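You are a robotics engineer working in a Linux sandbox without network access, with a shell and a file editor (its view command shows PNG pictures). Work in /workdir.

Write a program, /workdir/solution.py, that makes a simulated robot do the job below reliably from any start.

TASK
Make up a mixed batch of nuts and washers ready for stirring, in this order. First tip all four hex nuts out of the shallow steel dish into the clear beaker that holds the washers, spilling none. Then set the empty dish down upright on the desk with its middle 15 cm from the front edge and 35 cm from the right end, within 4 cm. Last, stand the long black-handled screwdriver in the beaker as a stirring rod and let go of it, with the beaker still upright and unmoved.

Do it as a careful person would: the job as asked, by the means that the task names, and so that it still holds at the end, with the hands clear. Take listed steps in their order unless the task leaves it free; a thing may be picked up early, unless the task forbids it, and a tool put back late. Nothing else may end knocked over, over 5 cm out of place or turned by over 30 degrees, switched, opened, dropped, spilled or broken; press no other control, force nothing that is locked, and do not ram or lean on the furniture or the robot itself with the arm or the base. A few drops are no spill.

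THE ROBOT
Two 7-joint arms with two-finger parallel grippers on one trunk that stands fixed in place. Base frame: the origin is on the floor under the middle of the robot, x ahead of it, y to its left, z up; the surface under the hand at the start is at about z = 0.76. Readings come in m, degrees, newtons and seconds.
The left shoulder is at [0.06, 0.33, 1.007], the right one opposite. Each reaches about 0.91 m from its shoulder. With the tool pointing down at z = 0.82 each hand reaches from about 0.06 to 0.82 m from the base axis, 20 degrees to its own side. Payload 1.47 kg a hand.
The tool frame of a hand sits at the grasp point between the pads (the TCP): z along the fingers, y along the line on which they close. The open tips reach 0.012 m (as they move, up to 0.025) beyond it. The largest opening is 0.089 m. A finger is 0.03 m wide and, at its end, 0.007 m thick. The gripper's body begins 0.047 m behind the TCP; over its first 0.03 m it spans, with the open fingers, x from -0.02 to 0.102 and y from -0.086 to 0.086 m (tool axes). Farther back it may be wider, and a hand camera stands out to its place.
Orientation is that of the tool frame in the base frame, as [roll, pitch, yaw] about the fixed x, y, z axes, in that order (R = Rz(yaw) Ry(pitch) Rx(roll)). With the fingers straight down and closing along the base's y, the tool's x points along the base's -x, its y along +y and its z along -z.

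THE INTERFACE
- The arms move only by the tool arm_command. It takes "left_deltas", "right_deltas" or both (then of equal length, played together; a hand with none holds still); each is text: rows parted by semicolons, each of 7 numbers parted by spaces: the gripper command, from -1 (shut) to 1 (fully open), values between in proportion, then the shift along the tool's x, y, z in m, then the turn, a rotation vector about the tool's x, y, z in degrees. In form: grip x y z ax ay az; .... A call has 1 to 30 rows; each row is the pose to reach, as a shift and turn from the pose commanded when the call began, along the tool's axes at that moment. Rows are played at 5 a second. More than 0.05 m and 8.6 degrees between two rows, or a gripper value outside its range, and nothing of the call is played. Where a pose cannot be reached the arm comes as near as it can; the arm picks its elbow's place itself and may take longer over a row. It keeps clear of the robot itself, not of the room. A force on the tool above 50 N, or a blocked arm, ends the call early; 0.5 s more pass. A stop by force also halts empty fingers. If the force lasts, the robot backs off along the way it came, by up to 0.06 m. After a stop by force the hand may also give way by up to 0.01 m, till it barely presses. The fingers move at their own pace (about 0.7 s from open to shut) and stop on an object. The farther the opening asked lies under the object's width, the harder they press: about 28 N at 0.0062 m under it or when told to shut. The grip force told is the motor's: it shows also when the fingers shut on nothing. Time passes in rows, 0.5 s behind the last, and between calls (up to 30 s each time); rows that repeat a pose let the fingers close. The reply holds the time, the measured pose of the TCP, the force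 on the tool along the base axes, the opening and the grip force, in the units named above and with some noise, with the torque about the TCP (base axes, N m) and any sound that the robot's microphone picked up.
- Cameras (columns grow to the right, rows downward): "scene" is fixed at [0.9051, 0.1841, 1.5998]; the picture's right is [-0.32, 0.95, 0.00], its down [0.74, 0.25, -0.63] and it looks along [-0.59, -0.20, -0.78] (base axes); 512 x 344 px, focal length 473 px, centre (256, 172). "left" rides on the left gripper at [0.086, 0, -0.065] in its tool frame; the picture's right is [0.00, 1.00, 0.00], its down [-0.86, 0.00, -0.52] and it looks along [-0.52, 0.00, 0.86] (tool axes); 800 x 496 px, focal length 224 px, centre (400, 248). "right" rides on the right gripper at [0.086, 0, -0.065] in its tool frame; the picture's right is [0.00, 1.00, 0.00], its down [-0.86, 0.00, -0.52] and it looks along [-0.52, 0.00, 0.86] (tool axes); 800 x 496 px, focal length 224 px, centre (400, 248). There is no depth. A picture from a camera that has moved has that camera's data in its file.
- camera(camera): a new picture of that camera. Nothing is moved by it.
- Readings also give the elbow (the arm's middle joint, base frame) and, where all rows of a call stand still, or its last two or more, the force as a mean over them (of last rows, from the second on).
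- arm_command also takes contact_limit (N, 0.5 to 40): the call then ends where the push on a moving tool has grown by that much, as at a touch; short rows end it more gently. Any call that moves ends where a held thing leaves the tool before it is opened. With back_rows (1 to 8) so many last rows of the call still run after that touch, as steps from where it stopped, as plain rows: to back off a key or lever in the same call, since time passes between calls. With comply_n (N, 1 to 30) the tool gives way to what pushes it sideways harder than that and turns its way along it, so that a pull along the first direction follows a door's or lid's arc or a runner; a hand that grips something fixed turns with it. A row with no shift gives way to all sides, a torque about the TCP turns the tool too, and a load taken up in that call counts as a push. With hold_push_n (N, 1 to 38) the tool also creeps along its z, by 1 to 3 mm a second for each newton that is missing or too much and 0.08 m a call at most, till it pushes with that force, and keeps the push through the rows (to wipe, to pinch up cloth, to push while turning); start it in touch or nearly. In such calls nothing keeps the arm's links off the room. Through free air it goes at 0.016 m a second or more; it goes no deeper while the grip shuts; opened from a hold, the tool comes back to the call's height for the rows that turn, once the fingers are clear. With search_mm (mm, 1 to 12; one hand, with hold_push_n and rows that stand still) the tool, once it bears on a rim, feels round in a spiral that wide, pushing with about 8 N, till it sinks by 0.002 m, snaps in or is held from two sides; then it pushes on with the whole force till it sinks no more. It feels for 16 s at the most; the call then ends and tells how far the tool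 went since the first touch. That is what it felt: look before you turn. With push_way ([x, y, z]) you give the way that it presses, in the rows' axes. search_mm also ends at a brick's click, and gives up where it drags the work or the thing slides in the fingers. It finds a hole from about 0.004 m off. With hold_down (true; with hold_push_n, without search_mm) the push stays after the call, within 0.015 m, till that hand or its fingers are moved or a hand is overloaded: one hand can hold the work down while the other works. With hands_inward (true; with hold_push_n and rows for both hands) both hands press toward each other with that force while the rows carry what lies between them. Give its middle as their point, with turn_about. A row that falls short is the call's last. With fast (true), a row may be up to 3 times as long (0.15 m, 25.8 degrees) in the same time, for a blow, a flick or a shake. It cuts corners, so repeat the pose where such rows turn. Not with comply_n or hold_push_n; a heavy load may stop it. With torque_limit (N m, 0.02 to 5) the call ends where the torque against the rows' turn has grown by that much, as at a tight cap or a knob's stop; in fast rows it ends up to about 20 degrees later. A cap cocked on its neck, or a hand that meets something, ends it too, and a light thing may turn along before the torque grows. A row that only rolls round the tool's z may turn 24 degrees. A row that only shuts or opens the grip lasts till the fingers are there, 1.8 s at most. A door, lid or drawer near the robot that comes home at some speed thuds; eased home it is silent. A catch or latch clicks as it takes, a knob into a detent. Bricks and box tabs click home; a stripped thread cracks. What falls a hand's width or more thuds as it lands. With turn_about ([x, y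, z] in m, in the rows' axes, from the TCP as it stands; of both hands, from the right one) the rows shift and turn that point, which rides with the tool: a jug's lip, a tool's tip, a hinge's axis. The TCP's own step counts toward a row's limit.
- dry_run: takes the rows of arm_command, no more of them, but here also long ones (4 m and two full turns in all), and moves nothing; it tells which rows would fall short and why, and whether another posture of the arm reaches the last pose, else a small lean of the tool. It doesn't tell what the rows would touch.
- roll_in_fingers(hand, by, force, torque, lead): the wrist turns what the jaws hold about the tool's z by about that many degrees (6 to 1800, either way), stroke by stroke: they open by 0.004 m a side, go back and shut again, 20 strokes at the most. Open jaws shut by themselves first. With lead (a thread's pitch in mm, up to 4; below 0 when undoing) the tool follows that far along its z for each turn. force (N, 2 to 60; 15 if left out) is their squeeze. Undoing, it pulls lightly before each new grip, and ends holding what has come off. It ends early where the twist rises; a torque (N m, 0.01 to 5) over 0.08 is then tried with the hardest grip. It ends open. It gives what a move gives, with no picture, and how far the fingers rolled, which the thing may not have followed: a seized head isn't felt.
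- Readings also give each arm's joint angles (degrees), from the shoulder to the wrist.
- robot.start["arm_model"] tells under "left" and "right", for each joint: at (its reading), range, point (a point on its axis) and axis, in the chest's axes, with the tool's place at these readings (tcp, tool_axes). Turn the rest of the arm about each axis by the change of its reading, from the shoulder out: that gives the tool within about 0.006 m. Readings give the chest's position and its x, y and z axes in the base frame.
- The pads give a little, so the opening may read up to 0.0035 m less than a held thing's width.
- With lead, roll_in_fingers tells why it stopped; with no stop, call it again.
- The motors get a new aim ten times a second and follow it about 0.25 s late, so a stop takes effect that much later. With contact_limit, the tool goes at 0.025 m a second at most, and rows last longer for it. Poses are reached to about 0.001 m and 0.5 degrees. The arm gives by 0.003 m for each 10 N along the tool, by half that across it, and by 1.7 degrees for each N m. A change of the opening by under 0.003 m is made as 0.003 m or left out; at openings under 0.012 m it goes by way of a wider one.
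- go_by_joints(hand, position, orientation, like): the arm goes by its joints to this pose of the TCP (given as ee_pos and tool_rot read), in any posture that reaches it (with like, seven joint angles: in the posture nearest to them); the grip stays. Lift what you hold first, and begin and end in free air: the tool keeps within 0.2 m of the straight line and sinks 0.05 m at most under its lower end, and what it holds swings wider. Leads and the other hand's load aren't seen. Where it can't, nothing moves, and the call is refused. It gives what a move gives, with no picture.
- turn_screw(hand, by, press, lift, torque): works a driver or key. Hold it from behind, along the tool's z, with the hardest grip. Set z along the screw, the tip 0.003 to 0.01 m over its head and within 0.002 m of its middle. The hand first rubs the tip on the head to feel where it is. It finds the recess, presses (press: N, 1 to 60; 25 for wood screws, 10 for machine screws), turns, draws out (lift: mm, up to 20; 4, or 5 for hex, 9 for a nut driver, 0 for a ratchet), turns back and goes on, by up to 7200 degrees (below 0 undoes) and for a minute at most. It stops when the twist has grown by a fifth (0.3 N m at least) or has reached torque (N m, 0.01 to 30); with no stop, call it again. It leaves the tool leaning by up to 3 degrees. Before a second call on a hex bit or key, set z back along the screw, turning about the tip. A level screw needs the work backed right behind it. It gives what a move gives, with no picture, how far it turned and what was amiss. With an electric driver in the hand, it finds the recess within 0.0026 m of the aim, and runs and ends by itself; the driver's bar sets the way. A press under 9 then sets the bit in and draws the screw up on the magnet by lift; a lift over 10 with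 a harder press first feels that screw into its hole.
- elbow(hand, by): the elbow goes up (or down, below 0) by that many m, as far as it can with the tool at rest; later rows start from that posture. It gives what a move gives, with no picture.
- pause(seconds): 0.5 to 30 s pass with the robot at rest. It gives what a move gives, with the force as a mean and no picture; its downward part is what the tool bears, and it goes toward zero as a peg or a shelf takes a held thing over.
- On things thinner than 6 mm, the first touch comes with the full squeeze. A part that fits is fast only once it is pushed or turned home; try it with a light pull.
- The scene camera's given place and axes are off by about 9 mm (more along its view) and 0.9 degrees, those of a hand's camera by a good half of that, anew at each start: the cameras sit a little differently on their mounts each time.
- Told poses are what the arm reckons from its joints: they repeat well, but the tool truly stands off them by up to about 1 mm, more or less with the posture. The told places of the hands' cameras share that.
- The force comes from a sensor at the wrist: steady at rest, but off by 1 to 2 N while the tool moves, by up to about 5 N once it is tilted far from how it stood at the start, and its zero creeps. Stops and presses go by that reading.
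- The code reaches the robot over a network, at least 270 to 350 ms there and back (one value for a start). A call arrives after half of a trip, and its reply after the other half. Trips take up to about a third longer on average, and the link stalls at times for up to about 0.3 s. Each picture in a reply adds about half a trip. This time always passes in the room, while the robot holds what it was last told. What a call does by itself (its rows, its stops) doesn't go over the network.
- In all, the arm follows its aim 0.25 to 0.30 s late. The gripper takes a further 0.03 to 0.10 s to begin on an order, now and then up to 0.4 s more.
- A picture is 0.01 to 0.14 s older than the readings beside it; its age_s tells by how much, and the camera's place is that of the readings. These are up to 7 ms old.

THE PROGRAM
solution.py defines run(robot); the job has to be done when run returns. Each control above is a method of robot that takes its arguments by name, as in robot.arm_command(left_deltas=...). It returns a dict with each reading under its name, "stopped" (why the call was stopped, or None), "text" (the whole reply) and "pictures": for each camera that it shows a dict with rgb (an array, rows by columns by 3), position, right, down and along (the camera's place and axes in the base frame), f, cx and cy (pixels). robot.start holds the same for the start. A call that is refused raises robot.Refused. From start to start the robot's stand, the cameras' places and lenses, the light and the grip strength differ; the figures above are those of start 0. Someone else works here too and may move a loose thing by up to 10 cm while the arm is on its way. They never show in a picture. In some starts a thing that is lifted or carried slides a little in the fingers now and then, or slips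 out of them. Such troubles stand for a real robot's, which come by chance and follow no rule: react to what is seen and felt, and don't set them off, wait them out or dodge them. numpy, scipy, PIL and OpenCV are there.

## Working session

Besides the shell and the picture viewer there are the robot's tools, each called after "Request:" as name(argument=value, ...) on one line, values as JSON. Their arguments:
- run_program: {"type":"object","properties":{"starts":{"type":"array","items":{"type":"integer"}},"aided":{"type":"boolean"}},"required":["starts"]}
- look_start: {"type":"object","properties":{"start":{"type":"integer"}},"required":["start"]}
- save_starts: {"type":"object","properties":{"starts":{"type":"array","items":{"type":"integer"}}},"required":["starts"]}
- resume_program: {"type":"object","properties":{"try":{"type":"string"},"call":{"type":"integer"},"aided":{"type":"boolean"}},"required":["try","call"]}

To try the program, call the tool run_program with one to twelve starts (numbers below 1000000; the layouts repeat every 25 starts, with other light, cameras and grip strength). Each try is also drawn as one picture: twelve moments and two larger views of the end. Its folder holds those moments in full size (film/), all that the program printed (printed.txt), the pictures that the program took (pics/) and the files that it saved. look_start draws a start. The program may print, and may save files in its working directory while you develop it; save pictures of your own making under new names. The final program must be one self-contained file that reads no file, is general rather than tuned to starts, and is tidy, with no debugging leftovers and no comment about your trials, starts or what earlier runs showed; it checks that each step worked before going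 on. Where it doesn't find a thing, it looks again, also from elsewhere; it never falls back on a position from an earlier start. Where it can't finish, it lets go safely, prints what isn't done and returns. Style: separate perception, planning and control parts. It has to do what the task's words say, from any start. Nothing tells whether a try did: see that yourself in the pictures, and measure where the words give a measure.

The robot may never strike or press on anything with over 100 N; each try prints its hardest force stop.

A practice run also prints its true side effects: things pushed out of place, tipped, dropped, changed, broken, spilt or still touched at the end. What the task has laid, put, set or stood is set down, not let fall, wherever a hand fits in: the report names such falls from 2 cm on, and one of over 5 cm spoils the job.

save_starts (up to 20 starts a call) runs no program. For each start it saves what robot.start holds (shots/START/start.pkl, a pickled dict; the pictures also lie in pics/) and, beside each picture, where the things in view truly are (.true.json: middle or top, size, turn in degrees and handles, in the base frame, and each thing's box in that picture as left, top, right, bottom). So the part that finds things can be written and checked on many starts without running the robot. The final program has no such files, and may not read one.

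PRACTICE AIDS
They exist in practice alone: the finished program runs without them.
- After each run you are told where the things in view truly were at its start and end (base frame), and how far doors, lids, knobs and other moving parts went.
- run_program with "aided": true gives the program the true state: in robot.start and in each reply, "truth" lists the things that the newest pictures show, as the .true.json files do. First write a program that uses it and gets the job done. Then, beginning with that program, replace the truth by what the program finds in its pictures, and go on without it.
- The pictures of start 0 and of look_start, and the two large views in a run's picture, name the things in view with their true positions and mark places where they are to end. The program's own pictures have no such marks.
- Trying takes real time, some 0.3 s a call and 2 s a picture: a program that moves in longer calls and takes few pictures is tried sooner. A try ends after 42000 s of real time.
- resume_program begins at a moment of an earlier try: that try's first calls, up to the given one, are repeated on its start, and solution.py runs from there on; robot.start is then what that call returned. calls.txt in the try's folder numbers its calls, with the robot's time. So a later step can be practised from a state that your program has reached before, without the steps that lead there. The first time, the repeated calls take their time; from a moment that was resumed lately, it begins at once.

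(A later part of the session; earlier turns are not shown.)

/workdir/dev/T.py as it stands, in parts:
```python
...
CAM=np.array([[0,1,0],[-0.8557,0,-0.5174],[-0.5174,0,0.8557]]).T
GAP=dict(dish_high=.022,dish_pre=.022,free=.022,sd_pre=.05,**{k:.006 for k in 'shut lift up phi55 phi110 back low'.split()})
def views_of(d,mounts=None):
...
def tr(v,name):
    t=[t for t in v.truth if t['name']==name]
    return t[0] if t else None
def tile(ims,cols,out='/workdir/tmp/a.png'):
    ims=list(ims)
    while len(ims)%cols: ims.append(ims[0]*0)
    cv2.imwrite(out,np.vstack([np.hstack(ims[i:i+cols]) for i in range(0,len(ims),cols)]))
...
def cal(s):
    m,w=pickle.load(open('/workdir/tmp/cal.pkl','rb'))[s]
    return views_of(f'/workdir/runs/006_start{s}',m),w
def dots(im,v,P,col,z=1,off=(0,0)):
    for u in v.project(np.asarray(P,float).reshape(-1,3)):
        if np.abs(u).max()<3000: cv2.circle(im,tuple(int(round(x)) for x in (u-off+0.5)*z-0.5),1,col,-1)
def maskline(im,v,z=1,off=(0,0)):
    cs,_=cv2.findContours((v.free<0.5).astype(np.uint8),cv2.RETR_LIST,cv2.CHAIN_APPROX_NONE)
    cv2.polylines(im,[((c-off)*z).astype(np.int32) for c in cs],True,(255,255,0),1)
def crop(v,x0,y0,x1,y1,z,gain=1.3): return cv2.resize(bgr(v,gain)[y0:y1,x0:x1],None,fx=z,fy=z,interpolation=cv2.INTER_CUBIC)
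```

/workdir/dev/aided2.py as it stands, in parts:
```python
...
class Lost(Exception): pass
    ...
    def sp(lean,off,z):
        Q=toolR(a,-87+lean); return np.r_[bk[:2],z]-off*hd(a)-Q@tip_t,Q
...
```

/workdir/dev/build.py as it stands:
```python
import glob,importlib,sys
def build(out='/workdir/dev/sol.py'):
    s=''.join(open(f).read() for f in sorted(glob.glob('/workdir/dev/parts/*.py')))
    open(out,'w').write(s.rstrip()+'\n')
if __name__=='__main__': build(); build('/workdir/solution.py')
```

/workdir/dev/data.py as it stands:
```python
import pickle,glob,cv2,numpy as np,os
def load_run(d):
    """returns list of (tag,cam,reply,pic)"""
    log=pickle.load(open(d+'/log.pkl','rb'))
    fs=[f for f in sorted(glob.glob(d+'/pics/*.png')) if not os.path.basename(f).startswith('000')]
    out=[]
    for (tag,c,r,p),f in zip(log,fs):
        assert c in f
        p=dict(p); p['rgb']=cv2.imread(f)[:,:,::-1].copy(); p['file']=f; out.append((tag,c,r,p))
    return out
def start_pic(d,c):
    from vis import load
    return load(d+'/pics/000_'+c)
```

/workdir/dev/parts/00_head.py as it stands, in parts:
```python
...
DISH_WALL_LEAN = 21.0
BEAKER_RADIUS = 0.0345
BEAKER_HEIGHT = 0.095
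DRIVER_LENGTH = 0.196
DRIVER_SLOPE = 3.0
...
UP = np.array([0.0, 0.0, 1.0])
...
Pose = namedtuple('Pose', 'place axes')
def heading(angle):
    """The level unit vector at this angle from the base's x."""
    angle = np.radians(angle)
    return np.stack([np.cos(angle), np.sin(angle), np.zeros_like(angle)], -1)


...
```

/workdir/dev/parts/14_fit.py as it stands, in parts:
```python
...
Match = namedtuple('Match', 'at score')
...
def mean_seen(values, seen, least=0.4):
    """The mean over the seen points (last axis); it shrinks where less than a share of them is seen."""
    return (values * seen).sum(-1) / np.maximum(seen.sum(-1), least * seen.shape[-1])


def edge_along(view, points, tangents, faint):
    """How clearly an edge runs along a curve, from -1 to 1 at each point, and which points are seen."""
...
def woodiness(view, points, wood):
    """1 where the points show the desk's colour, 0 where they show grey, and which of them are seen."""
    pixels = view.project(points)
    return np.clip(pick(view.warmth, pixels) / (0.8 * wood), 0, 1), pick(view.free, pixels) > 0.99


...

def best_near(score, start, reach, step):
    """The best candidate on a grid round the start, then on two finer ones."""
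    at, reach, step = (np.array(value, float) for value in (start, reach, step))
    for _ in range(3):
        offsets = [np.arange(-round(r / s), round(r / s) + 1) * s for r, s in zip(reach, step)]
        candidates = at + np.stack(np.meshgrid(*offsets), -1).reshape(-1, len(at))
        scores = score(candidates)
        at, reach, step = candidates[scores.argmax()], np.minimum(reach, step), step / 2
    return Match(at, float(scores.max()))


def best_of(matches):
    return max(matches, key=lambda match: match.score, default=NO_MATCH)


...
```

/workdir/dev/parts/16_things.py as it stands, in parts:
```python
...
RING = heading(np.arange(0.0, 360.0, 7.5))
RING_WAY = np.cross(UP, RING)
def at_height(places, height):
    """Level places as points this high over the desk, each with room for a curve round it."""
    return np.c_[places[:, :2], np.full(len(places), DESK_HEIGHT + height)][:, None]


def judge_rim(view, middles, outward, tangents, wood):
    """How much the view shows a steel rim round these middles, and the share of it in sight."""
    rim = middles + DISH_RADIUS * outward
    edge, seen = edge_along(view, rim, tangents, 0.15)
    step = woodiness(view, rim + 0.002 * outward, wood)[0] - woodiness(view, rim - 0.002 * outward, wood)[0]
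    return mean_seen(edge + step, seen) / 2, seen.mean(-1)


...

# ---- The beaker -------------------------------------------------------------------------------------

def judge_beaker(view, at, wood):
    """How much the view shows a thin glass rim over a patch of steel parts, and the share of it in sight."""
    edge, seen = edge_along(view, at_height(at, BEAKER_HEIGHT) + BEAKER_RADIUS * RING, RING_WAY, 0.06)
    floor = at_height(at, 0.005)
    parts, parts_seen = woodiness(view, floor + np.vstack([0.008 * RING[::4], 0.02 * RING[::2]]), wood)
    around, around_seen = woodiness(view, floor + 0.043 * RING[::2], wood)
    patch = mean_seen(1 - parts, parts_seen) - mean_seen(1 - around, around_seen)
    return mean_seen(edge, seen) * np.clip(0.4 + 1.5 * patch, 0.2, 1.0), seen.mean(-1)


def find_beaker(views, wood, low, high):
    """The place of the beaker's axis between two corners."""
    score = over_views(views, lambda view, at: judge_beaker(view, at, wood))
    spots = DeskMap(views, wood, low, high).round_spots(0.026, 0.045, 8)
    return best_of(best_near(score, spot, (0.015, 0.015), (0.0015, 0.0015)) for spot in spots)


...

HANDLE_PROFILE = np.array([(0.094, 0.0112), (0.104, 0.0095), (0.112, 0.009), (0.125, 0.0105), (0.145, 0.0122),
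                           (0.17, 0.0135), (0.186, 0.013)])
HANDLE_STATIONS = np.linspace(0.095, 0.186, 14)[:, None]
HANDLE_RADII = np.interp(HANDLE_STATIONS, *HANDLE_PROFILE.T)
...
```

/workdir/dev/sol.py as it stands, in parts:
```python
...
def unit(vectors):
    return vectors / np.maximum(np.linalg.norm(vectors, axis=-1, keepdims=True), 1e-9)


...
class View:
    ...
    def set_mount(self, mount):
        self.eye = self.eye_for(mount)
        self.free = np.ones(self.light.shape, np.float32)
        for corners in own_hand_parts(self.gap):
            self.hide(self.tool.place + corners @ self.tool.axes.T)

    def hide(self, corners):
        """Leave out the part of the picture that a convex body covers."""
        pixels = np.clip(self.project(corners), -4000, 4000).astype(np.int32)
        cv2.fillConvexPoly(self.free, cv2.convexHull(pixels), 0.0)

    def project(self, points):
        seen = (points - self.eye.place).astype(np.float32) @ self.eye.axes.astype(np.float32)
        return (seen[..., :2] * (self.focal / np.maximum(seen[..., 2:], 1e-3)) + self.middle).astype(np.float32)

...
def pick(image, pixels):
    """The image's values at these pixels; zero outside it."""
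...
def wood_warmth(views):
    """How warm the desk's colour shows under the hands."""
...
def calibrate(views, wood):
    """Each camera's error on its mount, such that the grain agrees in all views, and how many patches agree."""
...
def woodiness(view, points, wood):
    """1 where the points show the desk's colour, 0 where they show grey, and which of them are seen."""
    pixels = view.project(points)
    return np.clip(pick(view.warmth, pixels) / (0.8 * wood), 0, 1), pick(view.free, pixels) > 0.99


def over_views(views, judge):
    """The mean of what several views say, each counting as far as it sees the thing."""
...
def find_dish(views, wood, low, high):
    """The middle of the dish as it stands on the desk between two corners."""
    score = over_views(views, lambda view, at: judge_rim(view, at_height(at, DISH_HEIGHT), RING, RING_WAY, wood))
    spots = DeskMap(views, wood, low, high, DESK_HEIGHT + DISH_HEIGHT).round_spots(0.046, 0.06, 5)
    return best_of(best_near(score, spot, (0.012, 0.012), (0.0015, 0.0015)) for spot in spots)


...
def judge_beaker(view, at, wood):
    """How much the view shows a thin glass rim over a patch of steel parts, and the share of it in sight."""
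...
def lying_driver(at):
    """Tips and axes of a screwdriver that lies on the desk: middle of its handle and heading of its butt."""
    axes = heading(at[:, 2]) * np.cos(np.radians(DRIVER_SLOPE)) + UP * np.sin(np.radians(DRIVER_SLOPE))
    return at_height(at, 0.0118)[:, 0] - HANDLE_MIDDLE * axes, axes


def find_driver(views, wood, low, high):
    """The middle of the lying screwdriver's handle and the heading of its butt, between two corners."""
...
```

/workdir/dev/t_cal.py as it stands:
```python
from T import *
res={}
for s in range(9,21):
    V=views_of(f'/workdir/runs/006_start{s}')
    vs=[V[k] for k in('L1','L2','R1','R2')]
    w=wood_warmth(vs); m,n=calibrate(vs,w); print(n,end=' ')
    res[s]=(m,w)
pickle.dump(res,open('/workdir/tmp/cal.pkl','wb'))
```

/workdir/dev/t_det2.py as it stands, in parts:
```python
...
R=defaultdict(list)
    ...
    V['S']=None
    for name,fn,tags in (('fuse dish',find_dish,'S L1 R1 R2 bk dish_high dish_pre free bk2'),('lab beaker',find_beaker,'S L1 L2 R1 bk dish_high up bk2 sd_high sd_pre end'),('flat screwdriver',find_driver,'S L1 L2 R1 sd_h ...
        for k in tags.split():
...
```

View /workdir/tmp/a.png

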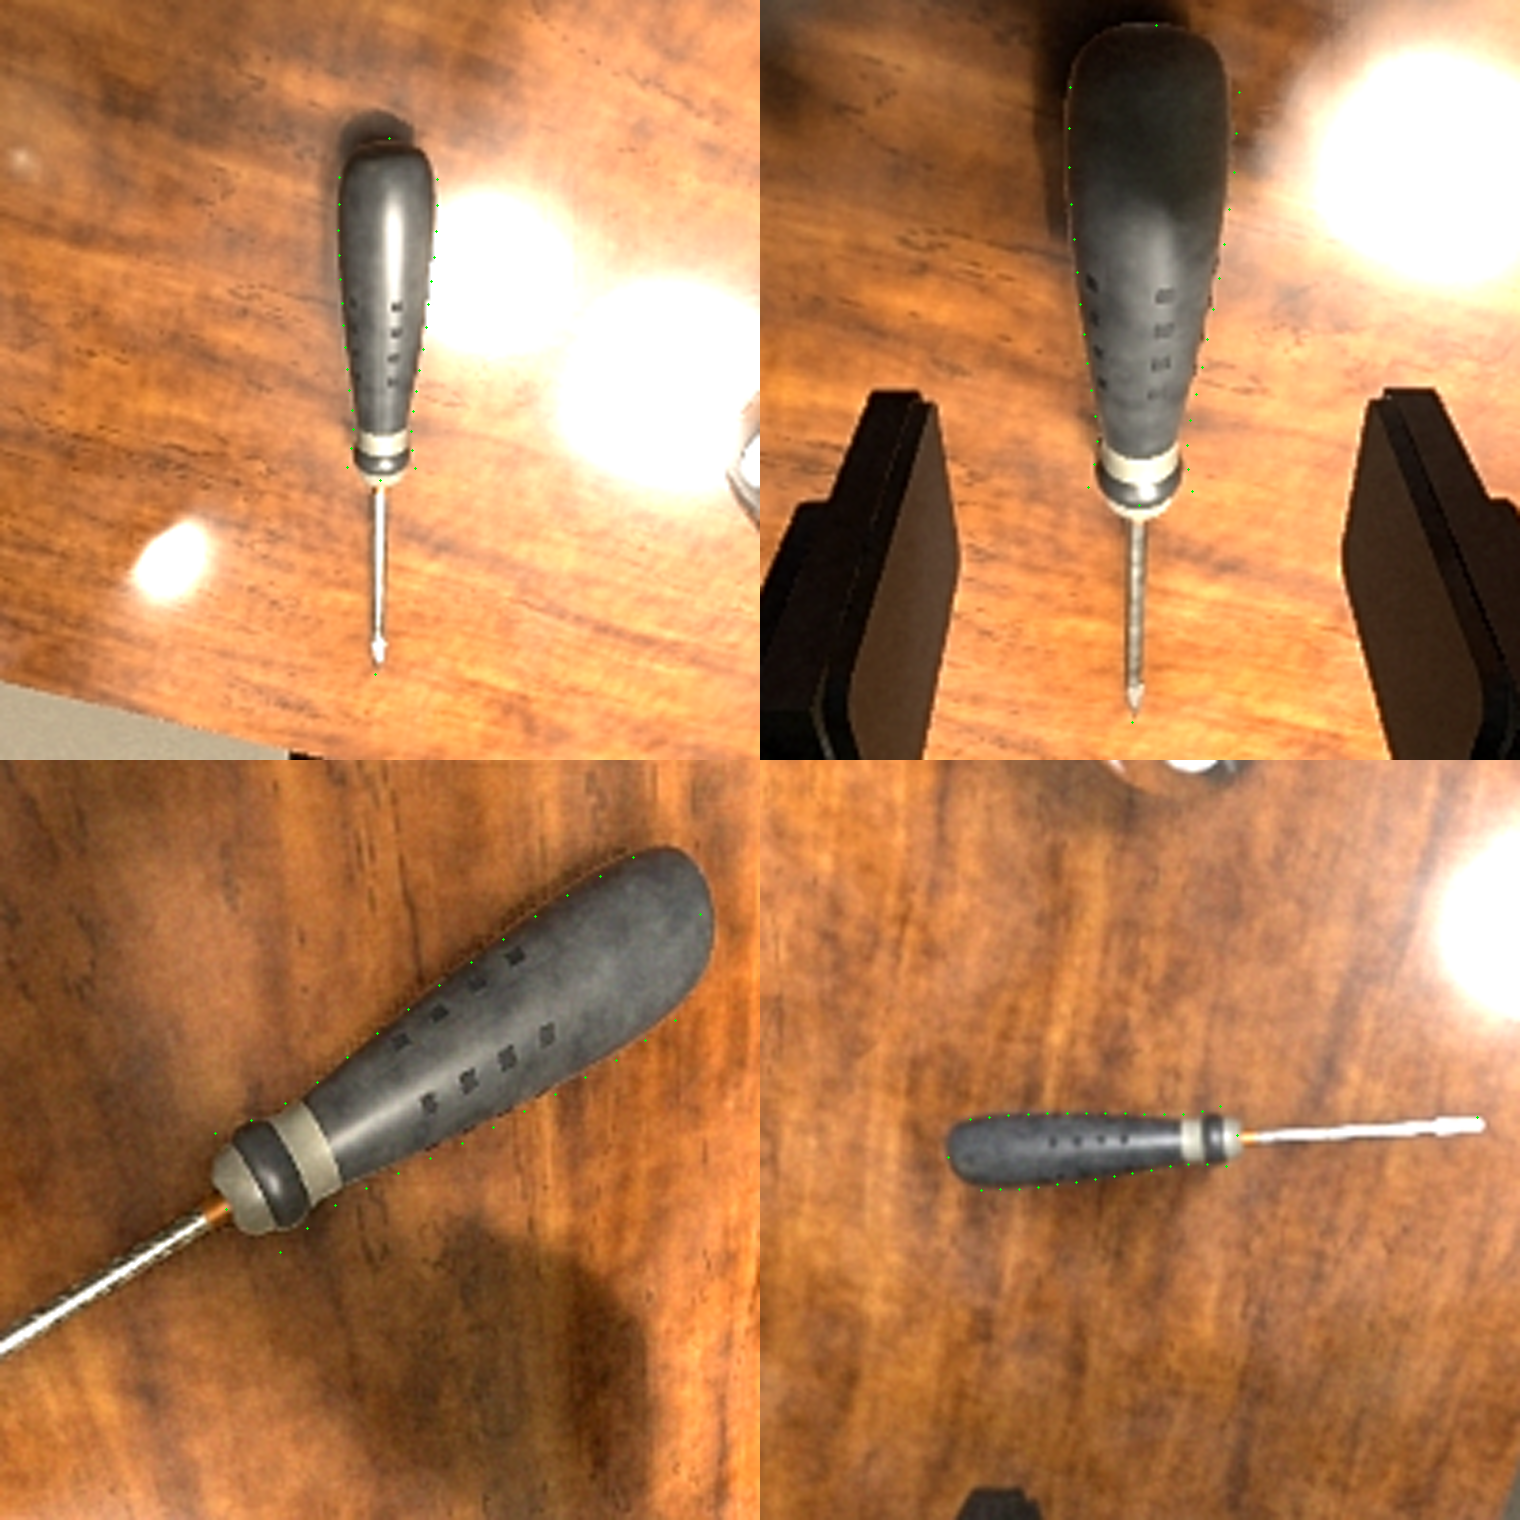

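```bash
cd /workdir/dev && cat > t_prof.py <<'E'
from T import *
LOW,HIGH=(0.25,-0.55),(0.62,0.55)
S=np.arange(0.0,0.21,0.001); Rr=np.arange(-0.02,0.0201,0.0005)
acc={}
for s in range(9,21):
    V,w=cal(s)
    if 'sd_high' not in V: continue
    m=find_driver([V[q] for q in('L1','L2','R1','R2')],w,LOW,HIGH); tip,ax=lying_driver(m.at[None]); tip,ax=tip[0],ax[0]
    for k in ('L2','sd_high','sd_pre','back'):
        v=V[k]; sp=tip+S[:,None]*ax; side=unit(np.cross(ax,sp-v.eye.place))
        P=sp[:,None]+Rr[None,:,None]*side[:,None]
        acc.setdefault(k,[]).append(woodiness(v,P,w)[0])
for k,a in acc.items():
    a=1-np.median(a,0); b=a>0.5
    print(k,'r',[(int(round(S[i]*1000)),round(b[i].sum()*0.25,1)) for i in list(range(84,116,3))+list(range(120,180,10))+list(range(180,204,3))])
    print('   mid',[(int(round(S[i]*1000)),round(float((Rr*b[i]).sum()/max(1,b[i].sum())*1000),1)) for i in (20,60,100,130,160,185)])
E
python3 t_prof.py | sed 's/np.float64//g'
```

```text
L2 r [(84, (0.0)), (87, (0.0)), (90, (0.8)), (93, (6.5)), (96, (7.0)), (99, (7.2)), (102, (7.0)), (105, (7.2)), (108, (7.0)), (111, (6.8)), (114, (7.0)), (120, (7.8)), (130, (8.8)), (140, (9.8)), (150, (10.5)), (160, (11.2)), (170, (11.5)), (180, (11.2)), (183, (10.8)), (186, (10.2)), (189, (9.2)), (192, (7.2)), (195, (0.0)), (198, (0.0)), (201, (0.0))]
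   mid [(20, -0.5), (60, -0.5), (100, -0.5), (130, 0.0), (160, 0.0), (185, -0.2)]
sd_high r [(84, (0.0)), (87, (2.8)), (90, (5.5)), (93, (6.5)), (96, (6.5)), (99, (7.0)), (102, (7.2)), (105, (7.5)), (108, (7.5)), (111, (7.5)), (114, (7.5)), (120, (8.2)), (130, (9.2)), (140, (15.0)), (150, (15.8)), (160, (15.8)), (170, (16.0)), (180, (15.8)), (183, (15.5)), (186, (11.2)), (189, (8.8)), (192, (0.0)), (195, (0.0)), (198, (0.0)), (201, (0.0))]
   mid [(20, 0.0), (60, 0.0), (100, -0.7), (130, -1.0), (160, -4.5), (185, -1.0)]
sd_pre r [(84, (3.5)), (87, (5.0)), (90, (6.5)), (93, (7.2)), (96, (7.5)), (99, (7.5)), (102, (7.5)), (105, (7.2)), (108, (7.8)), (111, (8.0)), (114, (8.0)), (120, (8.2)), (130, (9.2)), (140, (10.2)), (150, (11.2)), (160, (11.5)), (170, (10.0)), (180, (8.2)), (183, (8.0)), (186, (6.8)), (189, (0.0)), (192, (0.0)), (195, (0.0)), (198, (0.0)), (201, (0.0))]
   mid [(20, 0.0), (60, 0.3), (100, -0.7), (130, -1.0), (160, -1.2), (185, -1.0)]
back r [(84, (0.0)), (87, (0.0)), (90, (0.8)), (93, (6.5)), (96, (7.0)), (99, (7.8)), (102, (7.5)), (105, (7.2)), (108, (7.5)), (111, (7.2)), (114, (7.0)), (120, (7.8)), (130, (9.0)), (140, (10.0)), (150, (10.5)), (160, (11.5)), (170, (11.8)), (180, (11.8)), (183, (11.8)), (186, (11.0)), (189, (10.5)), (192, (9.8)), (195, (8.5)), (198, (3.0)), (201, (0.2))]
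   mid [(20, -0.5), (60, -1.1), (100, -1.0), (130, -1.2), (160, -1.2), (185, -1.2)]
```

```bash
cd /workdir/dev && python3 - <<'E'
s=open('parts/16_things.py').read()
a=s.index('HANDLE_PROFILE ='); b=s.index('HANDLE_STATIONS =')
s=s[:a]+'''HANDLE_PROFILE = np.array([(0.094, 0.0078), (0.099, 0.0087), (0.106, 0.008), (0.114, 0.008), (0.13, 0.0099),
                           (0.15, 0.0116), (0.17, 0.0127), (0.18, 0.0126), (0.186, 0.0118)])
'''+s[b:]
s=s.replace('''    edge, seen = edge_along(view, at_height(at, BEAKER_HEIGHT) + BEAKER_RADIUS * RING, RING_WAY, 0.06)
    floor = at_height(at, 0.005)
''','''    top, floor = at_height(at, BEAKER_HEIGHT), at_height(at, 0.005)
    edge, seen = edge_along(view, top + BEAKER_RADIUS * RING, RING_WAY, 0.06)
    clear = mean_seen(*woodiness(view, top + 0.029 * RING[::2], wood), 0.1)
''')
s=s.replace("    return mean_seen(edge, seen) * np.clip(0.4 + 1.5 * patch, 0.2, 1.0), seen.mean(-1)",
"    return mean_seen(edge, seen) * np.clip(0.4 + 1.5 * patch, 0.2, 1) * np.clip(2 * clear, 0.2, 1), seen.mean(-1)")
s=s.replace('''def find_beaker(''','''def find_beaker(''')
s=s.replace('''# ---- The beaker ---''','''def rims_in_hand(at):
    """Middles and axes, in the tool frame, of a pinched dish that has shifted by x, y, z and swung about y."""
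    swings = Rotation.from_rotvec(np.outer(at[:, 3], [0, 1, 0]), degrees=True).as_matrix()
    return PINCH + at[:, :3] + swings @ (PINCHED_DISH.place - PINCH), swings @ PINCHED_DISH.axes


def find_held_dish(view, wood):
    """How the dish has shifted and swung in the fingers from a proper pinch."""
    def score(at):
        middles, axes = rims_in_hand(at)
        turn = np.swapaxes(view.tool.axes @ axes, 1, 2)
        middles = view.tool.place + middles @ view.tool.axes.T
        return judge_rim(view, middles[:, None], RING @ turn, RING_WAY @ turn, wood)[0] - 0.002 * abs(at[:, 3])
    return best_near(score, (0, 0, 0.0045, 0), (0.006, 0.003, 0.009, 12), (0.0015, 0.0015, 0.0015, 3))


def clutter_in_dish(view, rim):
    """The share of the dish's floor on which the view shows sharp edges, as nuts have and the dish has not."""
    disc = np.vstack([radius * RING for radius in np.arange(0.004, 0.037, 0.002)])
    pixels = view.project(rim.place + (disc - 0.012 * UP) @ rim.axes.T)
    weights = np.linalg.norm(disc, axis=1) * (pick(view.free, pixels) > 0.99)
    return float(weights @ (pick(view.edges, pixels)[:, 2] > 0.06 ** 2) / max(weights.sum(), 1e-9))


# ---- The beaker ---''')
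open('parts/16_things.py','w').write(s)
s=open('parts/14_fit.py').read()
s=s.replace("np.clip(pick(view.warmth, pixels) / (0.8 * wood), 0, 1)","np.minimum(abs(pick(view.warmth, pixels)) / (0.8 * wood), 1)")
s=s.replace("1 where the points show the desk's colour, 0 where they show grey","1 where the points show as much colour as the desk, 0 where they show grey")
open('parts/14_fit.py','w').write(s)
s=open('parts/00_head.py').read()
s=s.replace("DRIVER_LENGTH = 0.196","DRIVER_LENGTH = 0.194")
s+='''
def dish_tool_axes(angle):
    """The tool's axes for pinching the dish's wall, with the dish lying off at this heading from the fingers."""
    lean = np.radians(DISH_WALL_LEAN)
    y = np.cos(lean) * heading(angle) + np.sin(lean) * UP
    z = np.sin(lean) * heading(angle) - np.cos(lean) * UP
    return np.c_[np.cross(y, z), y, z]


# In the tool frame: the middle of the pinch on the dish's wall, and the rim of a dish that is pinched to its floor.
PINCH = np.array([0.0, 0.0, 0.017])
PINCHED_DISH = Pose(np.array([0.0, 0.0434, 0.0261]), dish_tool_axes(0.0).T)

'''
open('parts/00_head.py','w').write(s)
E
python3 t_det2.py 2>&1 | grep -v Warn | grep -v "'fuse"
cat > t_held.py <<'E'
from T import *
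for s in range(9,21):
    V,w=cal(s); o=[]
    for k in 'shut lift up phi55 phi110 back low'.split():
        if k not in V: continue
        v=V[k]; t=tr(v,'fuse dish'); m=find_held_dish(v,w)
        mid,ax=rims_in_hand(m.at[None]); rim=Pose(v.tool.place+v.tool.axes@mid[0],v.tool.axes@ax[0])
        e=v.tool.axes.T@(rim.place-0.0095*rim.axes[:,2]-t['centre']) if t else np.zeros(3)
        o.append('%s %s e%s %.2f c%.2f'%(k[:4],(m.at*[1000,1000,1000,1]).round().astype(int),(e*1000).round().astype(int),m.score,clutter_in_dish(v,rim)))
    print(s,' | '.join(o).replace('  ',' ').replace('[ ','['))
E
python3 t_held.py
cat > /workdir/solution.py <<'E'
import numpy as np
from scipy.spatial.transform import Rotation as Rot
def run(robot):
    print(robot.dry_run(right_deltas='1 0 0 0.1 0 0 0; 1 -0.1 0 0.1 0 0 30'))
    print(robot.dry_run(right_deltas='1 0 0 0.1 0 0 0; 1 -0.9 0 0.1 0 0 0; 1 0 0 0.1 0 0 -90'))
    r=robot.start
    for k in range(3):
        p=robot.camera(camera='right')['pictures']['right']; R=Rot.from_euler('xyz',r['right_tool_rot'],degrees=True).as_matrix()
        print((R.T@(p['position']-np.array(r['right_ee_pos']))*1000).round(1),(R.T@p['along']).round(4))
        r=robot.arm_command(right_deltas='; '.join('1 %f 0 %f 0 0 %f'%(-.01*i,.01*i,7*i) for i in range(1,5)))
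E
```

```text
('lab beaker', 'S')          true min 0.52 med 0.59 false max 0.20 miss 0 mean [-0.5  0.5] sd [0.9 0.9] max [2.  2.6]
('lab beaker', 'L1')         true min 0.52 med 0.64 false max 0.53 miss 0 mean [-0.5  0.4] sd [0.8 0.6] max [1.6 1.6]
('lab beaker', 'L2')         true min -1.00 med 0.49 false max 0.29 miss 5 mean [0.6 1.7] sd [1.  0.9] max [2.6 3.5]
('lab beaker', 'R1')         true min 0.42 med 0.56 false max 0.34 miss 0 mean [0.1 0.7] sd [1.1 1.1] max [2.  2.4]
('lab beaker', 'bk')         true min 0.65 med 0.75 false max 0.26 miss 0 mean [ 0.8 -0.7] sd [1.2 1.6] max [2.9 3.4]
('lab beaker', 'dish_high')  true min -1.00 med -0.13 false max 0.25 miss 6 mean [1.1 0.9] sd [0.9 1.3] max [2.5 2.6]
('lab beaker', 'up')         true min 0.77 med 0.85 false max 0.21 miss 0 mean [ 0.2 -0.3] sd [1. 1.] max [2.  2.1]
('lab beaker', 'bk2')        true min 0.62 med 0.76 false max 0.26 miss 0 mean [ 0.1 -0.4] sd [1.4 1.5] max [2.7 2.7]
('lab beaker', 'sd_high')    true min 0.51 med 0.61 false max 0.41 miss 0 mean [1.4 0.8] sd [1.5 2.3] max [3.3 3.9]
('lab beaker', 'sd_pre')     true min -1.00 med 0.64 false max 0.29 miss 3 mean [-0.8  3. ] sd [2.4 3.7] max [5.  8.3]
('lab beaker', 'end')        true min 0.48 med 0.57 false max 0.45 miss 0 mean [-0.7 -0.5] sd [2.2 1. ] max [4.6 1.9]
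('flat screwdriver', 'S')    true min 0.64 med 0.69 false max 0.57 miss 0 mean [ 0.7  0.1 -0.9] sd [1.1 1.2 0.9] max [2.3 2.1 2.5]
('flat screwdriver', 'L1')   true min 0.62 med 0.68 false max 0.55 miss 0 mean [ 0.5 -0.  -1.6] sd [1.  1.1 0.6] max [2.3 2.1 2.5]
('flat screwdriver', 'L2')   true min 0.67 med 0.72 false max 0.58 miss 0 mean [-0.8 -0.5 -1.3] sd [0.8 1.2 0.7] max [3.2 2.1 2.5]
('flat screwdriver', 'R1')   true min 0.66 med 0.71 false max 0.57 miss 0 mean [ 1.9  1.  -0.2] sd [1.1 1.4 1. ] max [3.4 3.1 2.5]
('flat screwdriver', 'sd_high') true min 0.55 med 0.58 false max 0.47 miss 0 mean [-2.7 -1.8 -2. ] sd [1.1 0.8 1. ] max [4.4 3.4 3. ]
('flat screwdriver', 'sd_pre') true min 0.58 med 0.61 false max 0.46 miss 0 mean [-4.7 -2.5 -1.8] sd [1.5 0.7 0.4] max [7.3 3.3 2.5]
('flat screwdriver', 'back') true min 0.71 med 0.75 false max 0.50 miss 0 mean [ 3.8 -0.3 -1.5] sd [0.8 0.5 0.3] max [5.3 1.2 2. ]
9 shut [-2 2 6 -3] e[-1 2 6] 0.79 c0.54 | lift [0 -3 1 -1] e[1 -3 0] 0.77 c0.58 | up [0 -3 1 0] e[1 -3 0] 0.69 c0.57 | phi5 [-2 0 5 -1] e[-1 -1 5] 0.46 c0.35 | phi1 [-4 -4 7 -8] e[-4 -5 7] 0.22 c0.07 | back [-3 2 6 -3] e[-3 2 6] 0.75 c0.11 | low [-4 2 14 -4] e[-3 1 7] 0.77 c0.10
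10 shut [0 3 5 -2] e[-2 3 3] 0.78 c0.49 | lift [0 -2 1 0] e[-1 -1 -2] 0.77 c0.54 | up [-2 3 9 -3] e[-3 3 5] 0.68 c0.52 | phi5 [-1 1 7 0] e[0 2 2] 0.48 c0.38 | phi1 [0 -3 6 -4] e[0 -3 2] 0.20 c0.07 | back [-1 0 4 0] e[-1 2 1] 0.75 c0.11 | low [-2 3 9 -2] e[-2 5 5] 0.77 c0.11
11 shut [0 2 5 -2] e[-2 2 6] 0.74 c0.51 | lift [0 2 6 -2] e[-1 3 6] 0.74 c0.50 | up [0 2 6 -2] e[-2 3 6] 0.70 c0.51 | phi5 [0 1 9 0] e[0 1 5] 0.44 c0.36 | phi1 [-2 -3 14 -8] e[-4 -2 10] 0.19 c0.10 | back [0 0 8 0] e[0 2 5] 0.72 c0.14 | low [1 0 11 -1] e[-1 2 6] 0.74 c0.13
12 shut [0 -1 3 -1] e[1 0 3] 0.77 c0.56 | lift [3 -5 16 -4] e[1 -1 -4] 0.43 c0.46
13 shut [1 -2 -2 0] e[2 -2 -1] 0.81 c0.61 | lift [-1 0 3 -1] e[0 0 2] 0.79 c0.61 | up [-1 0 3 -1] e[0 0 2] 0.76 c0.61 | phi5 [-1 0 5 1] e[0 -1 4] 0.47 c0.38 | phi1 [-3 -4 7 -8] e[-5 -5 7] 0.21 c0.08 | back [-2 1 4 -1] e[-1 1 3] 0.77 c0.14 | low [-1 0 3 -1] e[0 -1 2] 0.80 c0.13
14 shut [2 -2 -3 0] e[1 -3 -3] 0.76 c0.55 | lift [-1 3 5 -2] e[-3 2 5] 0.75 c0.54 | up [-2 3 6 -3] e[-3 3 5] 0.71 c0.55 | phi5 [0 0 5 1] e[-2 1 2] 0.45 c0.36 | phi1 [3 -5 0 -1] e[1 -6 -3] 0.20 c0.08 | back [-1 3 14 -6] e[-3 3 5] 0.71 c0.11 | low [0 0 10 -4] e[-2 1 2] 0.77 c0.11
15 shut [1 -2 1 0] e[2 -2 1] 0.78 c0.56 | lift [0 -2 3 0] e[1 -1 2] 0.77 c0.56 | up [-1 -1 4 -1] e[0 0 4] 0.66 c0.54 | phi5 [-2 2 9 -2] e[-1 1 9] 0.46 c0.39 | phi1 [-1 0 8 -2] e[-1 0 9] 0.21 c0.09 | back [-1 0 5 0] e[0 0 3] 0.74 c0.14 | low [-3 3 10 -2] e[-3 3 9] 0.75 c0.13
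16 shut [2 -1 -3 -2] e[1 -1 -3] 0.72 c0.48 | lift [1 0 -1 -2] e[0 -1 -1] 0.72 c0.52 | up [1 -2 -2 -1] e[0 -2 -3] 0.59 c0.53 | phi5 [0 0 1 0] e[0 1 0] 0.42 c0.32 | phi1 [1 0 2 -2] e[0 0 1] 0.16 c0.06 | back [1 -1 -2 0] e[-1 0 -2] 0.69 c0.09 | low [2 -1 1 0] e[0 0 -1] 0.72 c0.11
17 shut [1 -2 -1 -1] e[1 -2 0] 0.75 c0.54 | lift [0 1 10 -2] e[-2 2 4] 0.76 c0.51 | up [0 2 11 -2] e[-2 3 6] 0.61 c0.55 | phi5 [0 1 11 0] e[-2 2 6] 0.44 c0.36 | phi1 [3 -4 7 -2] e[2 -4 2] 0.19 c0.08 | back [0 2 10 -1] e[-1 3 4] 0.72 c0.13 | low [0 2 10 -2] e[-1 2 5] 0.75 c0.12
18 shut [0 0 1 -2] e[-1 0 1] 0.78 c0.51 | lift [-1 2 5 -2] e[-3 3 6] 0.77 c0.54 | up [-1 1 4 -2] e[-2 1 4] 0.72 c0.55 | phi5 [-1 0 4 0] e[0 1 3] 0.46 c0.38 | phi1 [1 -2 2 -2] e[2 -2 1] 0.20 c0.09 | back [-1 2 5 -2] e[-2 3 4] 0.74 c0.12 | low [-1 1 4 -2] e[-2 2 4] 0.79 c0.12
19 shut [2 -1 -4 -1] e[1 -2 -4] 0.75 c0.53 | lift [0 3 2 -2] e[-1 2 1] 0.74 c0.54 | up [1 -1 -3 0] e[1 -1 -3] 0.63 c0.58 | phi5 [0 0 1 0] e[0 0 -1] 0.43 c0.35 | phi1 [1 0 2 -3] e[0 -1 1] 0.19 c0.08 | back [1 1 0 0] e[-1 1 -1] 0.70 c0.12 | low [1 2 8 -2] e[-1 3 2] 0.74 c0.11
20 shut [0 3 2 -3] e[-2 3 2] 0.77 c0.53 | lift [-1 4 4 -3] e[-2 4 3] 0.74 c0.54 | up [0 0 1 -1] e[-1 -1 -2] 0.74 c0.55 | phi5 [0 1 4 0] e[0 2 0] 0.50 c0.36 | phi1 [2 -5 0 -2] e[3 -5 -5] 0.19 c0.07 | back [0 -1 1 0] e[-1 0 -2] 0.75 c0.11 | low [-1 3 6 -2] e[-3 4 3] 0.80 c0.11
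```

Request:
run_program(starts=[0], aided=true)

```text
start 0: the program ran to its end; ended at 8 s after 8 calls; force stops 0; side effects: none; picture: runs/007_start0/film.png
truly, at the start (base frame, m): fuse dish middle [0.54, -0.13, 0.77], turned -90.0 degrees; lab beaker middle [0.52, 0.032, 0.807], turned -90.0 degrees; nut middle [0.527, -0.117, 0.768], turned -90.0 degrees; nut middle [0.527, -0.143, 0.768], turned -90.0 degrees; nut middle [0.553, -0.117, 0.768], turned -90.0 degrees; nut middle [0.553, -0.143, 0.768], turned -90.0 degrees; desk front top [0.45, 0.25, 0.76], turned -90.0 degrees; flat screwdriver middle [0.472, 0.17, 0.769], turned -71.0 degrees
truly, at the end (base frame, m): fuse dish middle [0.54, -0.13, 0.77], turned -90.0 degrees; lab beaker middle [0.52, 0.032, 0.807], turned -90.0 degrees; nut middle [0.527, -0.117, 0.768], turned -90.0 degrees; nut middle [0.527, -0.143, 0.768], turned -90.0 degrees; nut middle [0.553, -0.117, 0.768], turned -90.0 degrees; nut middle [0.553, -0.143, 0.768], turned -90.0 degrees; desk front top [0.45, 0.25, 0.76], turned -90.0 degrees; flat screwdriver middle [0.472, 0.17, 0.769], turned -71.0 degrees; washer middle [0.512, 0.017, 0.765], turned -90.0 degrees; new sender float middle [0.69, -0.12, 0.775], turned -90.0 degrees; shop rag middle [0.658, -0.321, 0.771], its own corners [[0.685, -0.317, 0.761], [0.753, -0.374, 0.761], [0.65, -0.367, 0.771], [0.59, -0.3, 0.761]], 52% lying open; large hose clamp middle [0.775, -0.155, 0.769], turned -70.0 degrees
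beaker', 'centre': [0.52, 0.032, 0.807], 'size': [0.075, 0.071, 0.095], 'yaw': -90.0, 'tilt': 0, 'foot_top_z': [0.76, 0.855]}, {'name': 'nut', 'centre': [0.527, -0.117, 0.768], 'size': [0.019, 0.016, 0.008], 'yaw': -90.0, 'tilt': 0, 'foot_top_z': [0.764, 0.772]}, {'name': 'nut', 'centre': [0.527, -0.143, 0.768], 'size': [0.019, 0.016, 0.008], 'yaw': -90.0, 'tilt': 0, 'foot_top_z': [0.764, 0.772]}, {'name': 'nut', 'centre': [0.553, -0.117, 0.768], 'size': [0.019, 0.016, 0.008], 'yaw': -90.0, 'tilt': 0, 'foot_top_z': [0.764, 0.772]}, {'name': 'nut', 'centre': [0.553, -0.143, 0.768], 'size': [0.019, 0.016, 0.008], 'yaw': -90.0, 'tilt': 0, 'foot_top_z': [0.764, 0.772]}, {'name': 'desk front', 'top': [0.45, 0.25, 0.76], 'size': [1.5, 0.24], 'yaw': -90.0}, {'name': 'flat screwdriver', 'centre': [0.472, 0.17, 0.769], 'size': [0.027, 0.027, 0.194], 'yaw': -71.0, 'tilt': 93, 'foot_top_z': [0.747, 0.791]}], 'pictures': {}}
{'stopped': None, 'text': 'right hand would fall short: row 2, 3 (row 2: the arm is stretched; short by 0.596 m and 0.0 degrees; another posture of the arm reaches the last pose)', 'right hand would fall short': 'row 2, 3 (row 2: the arm is stretched; short by 0.596 m and 0.0 degrees; another posture of the arm reaches the last pose)', 'truth': [{'name': 'fuse dish', 'centre': [0.54, -0.13, 0.77], 'size': [0.1, 0.098, 0.019], 'yaw': -90.0, 'tilt': 0, 'foot_top_z': [0.76, 0.779]}, {'name': 'lab beaker', 'centre': [0.52, 0.032, 0.807], 'size': [0.075, 0.071, 0.095], 'yaw': -90.0, 'tilt': 0, 'foot_top_z': [0.76, 0.855]}, {'name': 'nut', 'centre': [0.527, -0.117, 0.768], 'size': [0.019, 0.016, 0.008], 'yaw': -90.0, 'tilt': 0, 'foot_top_z': [0.764, 0.772]}, {'name': 'nut', 'centre': [0.527, -0.143, 0.768], 'size': [0.019, 0.016, 0.008], 'yaw': -90.0, 'tilt': 0, 'foot_top_z':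 [0.764, 0.772]}, {'name': 'nut', 'centre': [0.553, -0.117, 0.768], 'size': [0.019, 0.016, 0.008], 'yaw': -90.0, 'tilt': 0, 'foot_top_z': [0.764, 0.772]}, {'name': 'nut', 'centre': [0.553, -0.143, 0.768], 'size': [0.019, 0.016, 0.008], 'yaw': -90.0, 'tilt': 0, 'foot_top_z': [0.764, 0.772]}, {'name': 'desk front', 'top': [0.45, 0.25, 0.76], 'size': [1.5, 0.24], 'yaw': -90.0}, {'name': 'flat screwdriver', 'centre': [0.472, 0.17, 0.769], 'size': [0.027, 0.027, 0.194], 'yaw': -71.0, 'tilt': 93, 'foot_top_z': [0.747, 0.791]}], 'pictures': {}}
[ 85.7  -0.8 -65.3] [-5.179e-01 -1.000e-04  8.554e-01]
[ 85.7  -1.1 -64.7] [-0.5179  0.0012  0.8555]
[ 85.8  -0.1 -64.5] [-0.5179  0.0013  0.8555]
```

```bash
cd /workdir/dev && python3 - <<'E'
s=open('parts/14_fit.py').read()
a=s.index('def best_near'); b=s.index('def best_of')
s=s[:a]+'''def best_near(score, start, reach, step):
    """The best candidate on a grid round the start, then on ever finer ones round that."""
    at, reach, step = (np.array(value, float) for value in (start, reach, step))
    for _ in range(4):
        offsets = [np.arange(-round(r / s), round(r / s) + 1) * s for r, s in zip(reach, step)]
        candidates = at + np.stack(np.meshgrid(*offsets), -1).reshape(-1, len(at))
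        scores = score(candidates)
        at, reach, step = candidates[scores.argmax()], np.minimum(reach, 1.5 * step), step / 2
    return Match(at, float(scores.max()))


'''+s[b:]
open('parts/14_fit.py','w').write(s)
s=open('parts/16_things.py').read()
a=s.index('def rims_in_hand'); b=s.index('def clutter_in_dish')
s=s[:a]+'''def rims_in_hand(slips):
    """Middles and axes, in the tool frame, of a pinched dish that has slid along x and z and swung about y."""
    swings = Rotation.from_rotvec(np.outer(slips[:, 2], [0, 1, 0]), degrees=True).as_matrix()
    slides = slips[:, :2] @ [[1, 0, 0], [0, 0, 1]]
    return PINCH + slides + swings @ (PINCHED_DISH.place - PINCH), swings @ PINCHED_DISH.axes


def find_held_dish(view, wood):
    """How far the dish has slid and swung in the fingers from a pinch down to its floor."""
    def score(slips):
        middles, axes = rims_in_hand(slips)
        turn = np.swapaxes(view.tool.axes @ axes, 1, 2)
        middles = view.tool.place + middles @ view.tool.axes.T
        return judge_rim(view, middles[:, None], RING @ turn, RING_WAY @ turn, wood)[0] - 0.003 * abs(slips[:, 2])
    return best_near(score, (0, 0.005, 0), (0.007, 0.01, 14), (0.001, 0.001, 2))


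'''+s[b:]
open('parts/16_things.py','w').write(s)
E
cat > t_held.py <<'E'
from T import *
E=[]
for s in range(9,21):
    V,w=cal(s); o=[]; e0=None
    for k in 'shut lift up phi55 back low'.split():
        if k not in V: continue
        v=V[k]; t=tr(v,'fuse dish'); m=find_held_dish(v,w)
        mid,ax=rims_in_hand(m.at[None]); rim=Pose(v.tool.place+v.tool.axes@mid[0],v.tool.axes@ax[0])
        e=v.tool.axes.T@(rim.place-0.0095*rim.axes[:,2]-t['centre'])*1000
        if e0 is None: e0=e
        elif s!=12: E.append(e-e0)
        o.append('%s %s e%.1f %.2f'%(k[:4],(m.at*[1000,1000,1]).round().astype(int),e[2],m.score))
    print(s,' | '.join(o).replace('  ',' ').replace('[ ','['))
print(np.mean(E,0),np.std(E,0))
E
python3 t_held.py
```

```text
9 shut [-1 3 -2] e2.9 0.79 | lift [-1 5 -2] e3.9 0.78 | up [-1 5 -2] e4.2 0.68 | phi5 [-2 6 -1] e5.1 0.45 | back [-3 4 -2] e3.8 0.75 | low [-3 12 -2] e4.5 0.78
10 shut [0 2 -1] e-0.8 0.79 | lift [0 4 -1] e0.3 0.78 | up [0 4 -1] e0.6 0.66 | phi5 [0 5 0] e0.7 0.47 | back [0 4 0] e1.0 0.75 | low [0 4 0] e0.6 0.78
11 shut [1 3 -1] e3.6 0.75 | lift [0 4 -1] e4.2 0.73 | up [0 4 -1] e4.4 0.69 | phi5 [0 8 1] e4.2 0.43 | back [0 8 0] e4.3 0.71 | low [1 11 0] e5.0 0.73
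12 shut [0 3 -1] e3.4 0.77 | lift [4 18 -12] e-3.0 0.35
13 shut [0 1 -1] e1.5 0.81 | lift [-1 3 -1] e2.1 0.79 | up [-1 3 -1] e2.4 0.76 | phi5 [-1 5 0] e4.3 0.47 | back [-1 3 0] e2.1 0.77 | low [-1 3 0] e2.2 0.80
14 shut [1 0 -1] e-0.4 0.76 | lift [0 1 -1] e0.6 0.75 | up [0 2 -1] e0.7 0.72 | phi5 [0 4 1] e1.2 0.45 | back [0 9 -4] e1.3 0.72 | low [0 9 -4] e1.2 0.76
15 shut [0 4 -1] e3.9 0.78 | lift [-1 5 -1] e4.5 0.77 | up [-1 5 -1] e4.3 0.66 | phi5 [-1 6 0] e5.9 0.45 | back [-1 6 0] e3.8 0.74 | low [-1 6 -1] e4.9 0.77
16 shut [1 -2 -2] e-1.7 0.72 | lift [1 0 -2] e-0.5 0.71 | up [0 0 -2] e-1.0 0.58 | phi5 [0 1 0] e-0.4 0.42 | back [0 -1 0] e-0.9 0.69 | low [2 2 0] e-0.4 0.71
17 shut [0 2 -2] e2.0 0.75 | lift [0 9 -1] e2.9 0.76 | up [0 9 -1] e4.0 0.60 | phi5 [0 9 1] e4.2 0.43 | back [0 8 0] e2.3 0.72 | low [0 8 0] e2.6 0.75
18 shut [0 1 -2] e1.4 0.78 | lift [0 2 -1] e2.9 0.77 | up [0 3 -1] e2.5 0.73 | phi5 [-1 4 0] e2.7 0.46 | back [-1 3 0] e2.5 0.74 | low [0 3 -1] e2.7 0.78
19 shut [2 -2 -1] e-2.5 0.76 | lift [1 -1 -1] e-2.2 0.75 | up [1 -1 -1] e-1.4 0.64 | phi5 [0 0 0] e-1.2 0.43 | back [2 -1 0] e-1.9 0.69 | low [2 6 0] e-0.9 0.74
20 shut [1 -2 -1] e-2.6 0.79 | lift [0 -1 -1] e-1.9 0.75 | up [0 2 -1] e-1.9 0.74 | phi5 [0 3 0] e-1.1 0.49 | back [0 2 0] e-1.4 0.75 | low [0 2 -1] e-0.7 0.80
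[-0.628  0.508  1.136] [0.74  0.687 0.553]
```

```bash
cd /workdir/dev && cat > t_cal2.py <<'E'
from T import *
sets={'4':'L1 L2 R1 R2','5':'L1 L2 R1 R2 bk','6':'L1 L2 R1 R2 bk dish_high','7':'L1 L2 R1 R2 bk dish_high dish_pre','8':'L1 L2 R1 R2 bk dish_high sd_high'}
from collections import defaultdict
R=defaultdict(list); res={}
for s in range(9,21):
    V0=views_of(f'/workdir/runs/006_start{s}')
    for n,ks in sets.items():
        for v in V0.values(): v.set_mount(np.zeros(6))
        vs=[V0[k] for k in ks.split() if k in V0]; w=wood_warmth(vs[:4]); m,_=calibrate(vs,w)
        for v in V0.values(): v.set_mount(m[v.hand])
        if n=='8': res[s]=(m,w)
        v=V0['shut']; t=tr(v,'fuse dish'); h=find_held_dish(v,w); mid,ax=rims_in_hand(h.at[None]); rim=Pose(v.tool.place+v.tool.axes@mid[0],v.tool.axes@ax[0])
        e=v.tool.axes.T@(rim.place-0.0095*rim.axes[:,2]-t['centre'])*1000
        v=V0['dish_pre']; D=np.array(tr(v,'fuse dish')['centre'][:2]); d=find_dish([v],w,D-.12,D+.12)
        R[n].append([*e,*(d.at-D)*1000])
for n,r in R.items(): print(n,np.mean(r,0).round(1),np.std(r,0).round(1),np.abs(r).max(0).round(1))
pickle.dump(res,open('/workdir/tmp/cal.pkl','wb'))
E
python3 t_cal2.py
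```

```text
4 [ 0.1 -0.   0.9 -0.7  0.1] [0.6 0.5 2.3 1.3 0.6] [1.  1.  3.9 3.2 1.1]
5 [ 0.2 -0.   1.5 -1.2  0.1] [0.5 0.5 2.  1.3 0.6] [1.2 1.  4.6 3.7 1.1]
6 [ 0.1 -0.   1.5 -1.  -0. ] [0.7 0.5 1.6 1.2 0.6] [1.6 1.  3.9 3.2 1.1]
7 [ 0.1 -0.   1.6 -1.  -0. ] [0.7 0.5 1.5 1.2 0.6] [1.6 1.  3.9 3.2 1.1]
8 [ 0.2 -0.   1.6 -1.   0. ] [0.6 0.5 1.7 0.9 0.5] [1.3 1.  4.5 2.4 0.9]
```

```bash
cd /workdir/dev && python3 t_cal.py >/dev/null; cat > t_55.py <<'E'
from T import *
ims=[]
for s in range(9,21):
    V,w=cal(s)
    if 'phi55' not in V: continue
    v=V['phi55']; m=find_held_dish(v,w); mid,ax=rims_in_hand(m.at[None]); rim=Pose(v.tool.place+v.tool.axes@mid[0],v.tool.axes@ax[0])
    v.hide(rim.place+np.vstack([0.052*RING,0.045*RING-0.02*UP])@rim.axes.T)
    B=np.array(tr(v,'lab beaker')['centre'][:2])-[0,.002]
    def rimonly(at):
        e,seen=edge_along(v,at_height(at,BEAKER_HEIGHT)+BEAKER_RADIUS*RING,RING_WAY,0.06); return mean_seen(e,seen)
    full=over_views([v],lambda view,at: judge_beaker(view,at,w))
    o=[]
    for sc in (rimonly,full):
        m=best_near(sc,B,(.012,.012),(.0015,.0015))
        bad=max(best_near(sc,B+0.03*heading(a)[:2],(.012,.012),(.0015,.0015)).score for a in np.arange(0,360,45.))
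        o.append('%s %.2f bad %.2f'%(((m.at-B)*1000).round(1),m.score,bad))
    print(s,*o,'share %.2f'%judge_beaker(v,B[None],w)[1][0])
    if s in(9,16,19,11):
        off=(300,120); im=crop(v,300,120,700,450,1.8,1.8); maskline(im,v,1.8,off); dots(im,v,at_height(m.at[None],BEAKER_HEIGHT)+BEAKER_RADIUS*RING[::2],(0,255,0),1.8,off); ims.append(im)
tile(ims,2)
E
python3 t_55.py
```

```text
9 [-2.4  1.3] 0.85 bad 0.32 [-3.2  0. ] 0.84 bad 0.41 share 0.44
10 [ 3.8 -0.8] 0.89 bad 0.36 [ 3.8 -0.8] 0.89 bad 0.36 share 0.40
11 [1.7 2.8] 0.89 bad 0.21 [1.9 1.9] 0.88 bad 0.25 share 0.44
13 [-0.9  1.5] 0.88 bad 0.36 [-0.9  1.3] 0.75 bad 0.20 share 0.40
14 [ 1.7 -1.7] 0.87 bad 0.28 [ 1.3 -2.4] 0.86 bad 0.24 share 0.46
15 [-0.9  3. ] 0.89 bad 0.25 [-0.4  3. ] 0.76 bad 0.25 share 0.52
16 [ 3.2 -2.3] 0.84 bad 0.27 [ 3.6 -2.8] 0.82 bad 0.25 share 0.42
17 [0.9 1.5] 0.88 bad 0.21 [0.9 1.5] 0.88 bad 0.21 share 0.46
18 [2.1 0.6] 0.90 bad 0.26 [ 2.6 -0.6] 0.75 bad 0.26 share 0.42
19 [ 3.  -2.2] 0.82 bad 0.32 [ 3.8 -2.2] 0.82 bad 0.32 share 0.38
20 [ 3.9 -2.6] 0.90 bad 0.42 [ 3.8 -4.1] 0.79 bad 0.42 share 0.38
```

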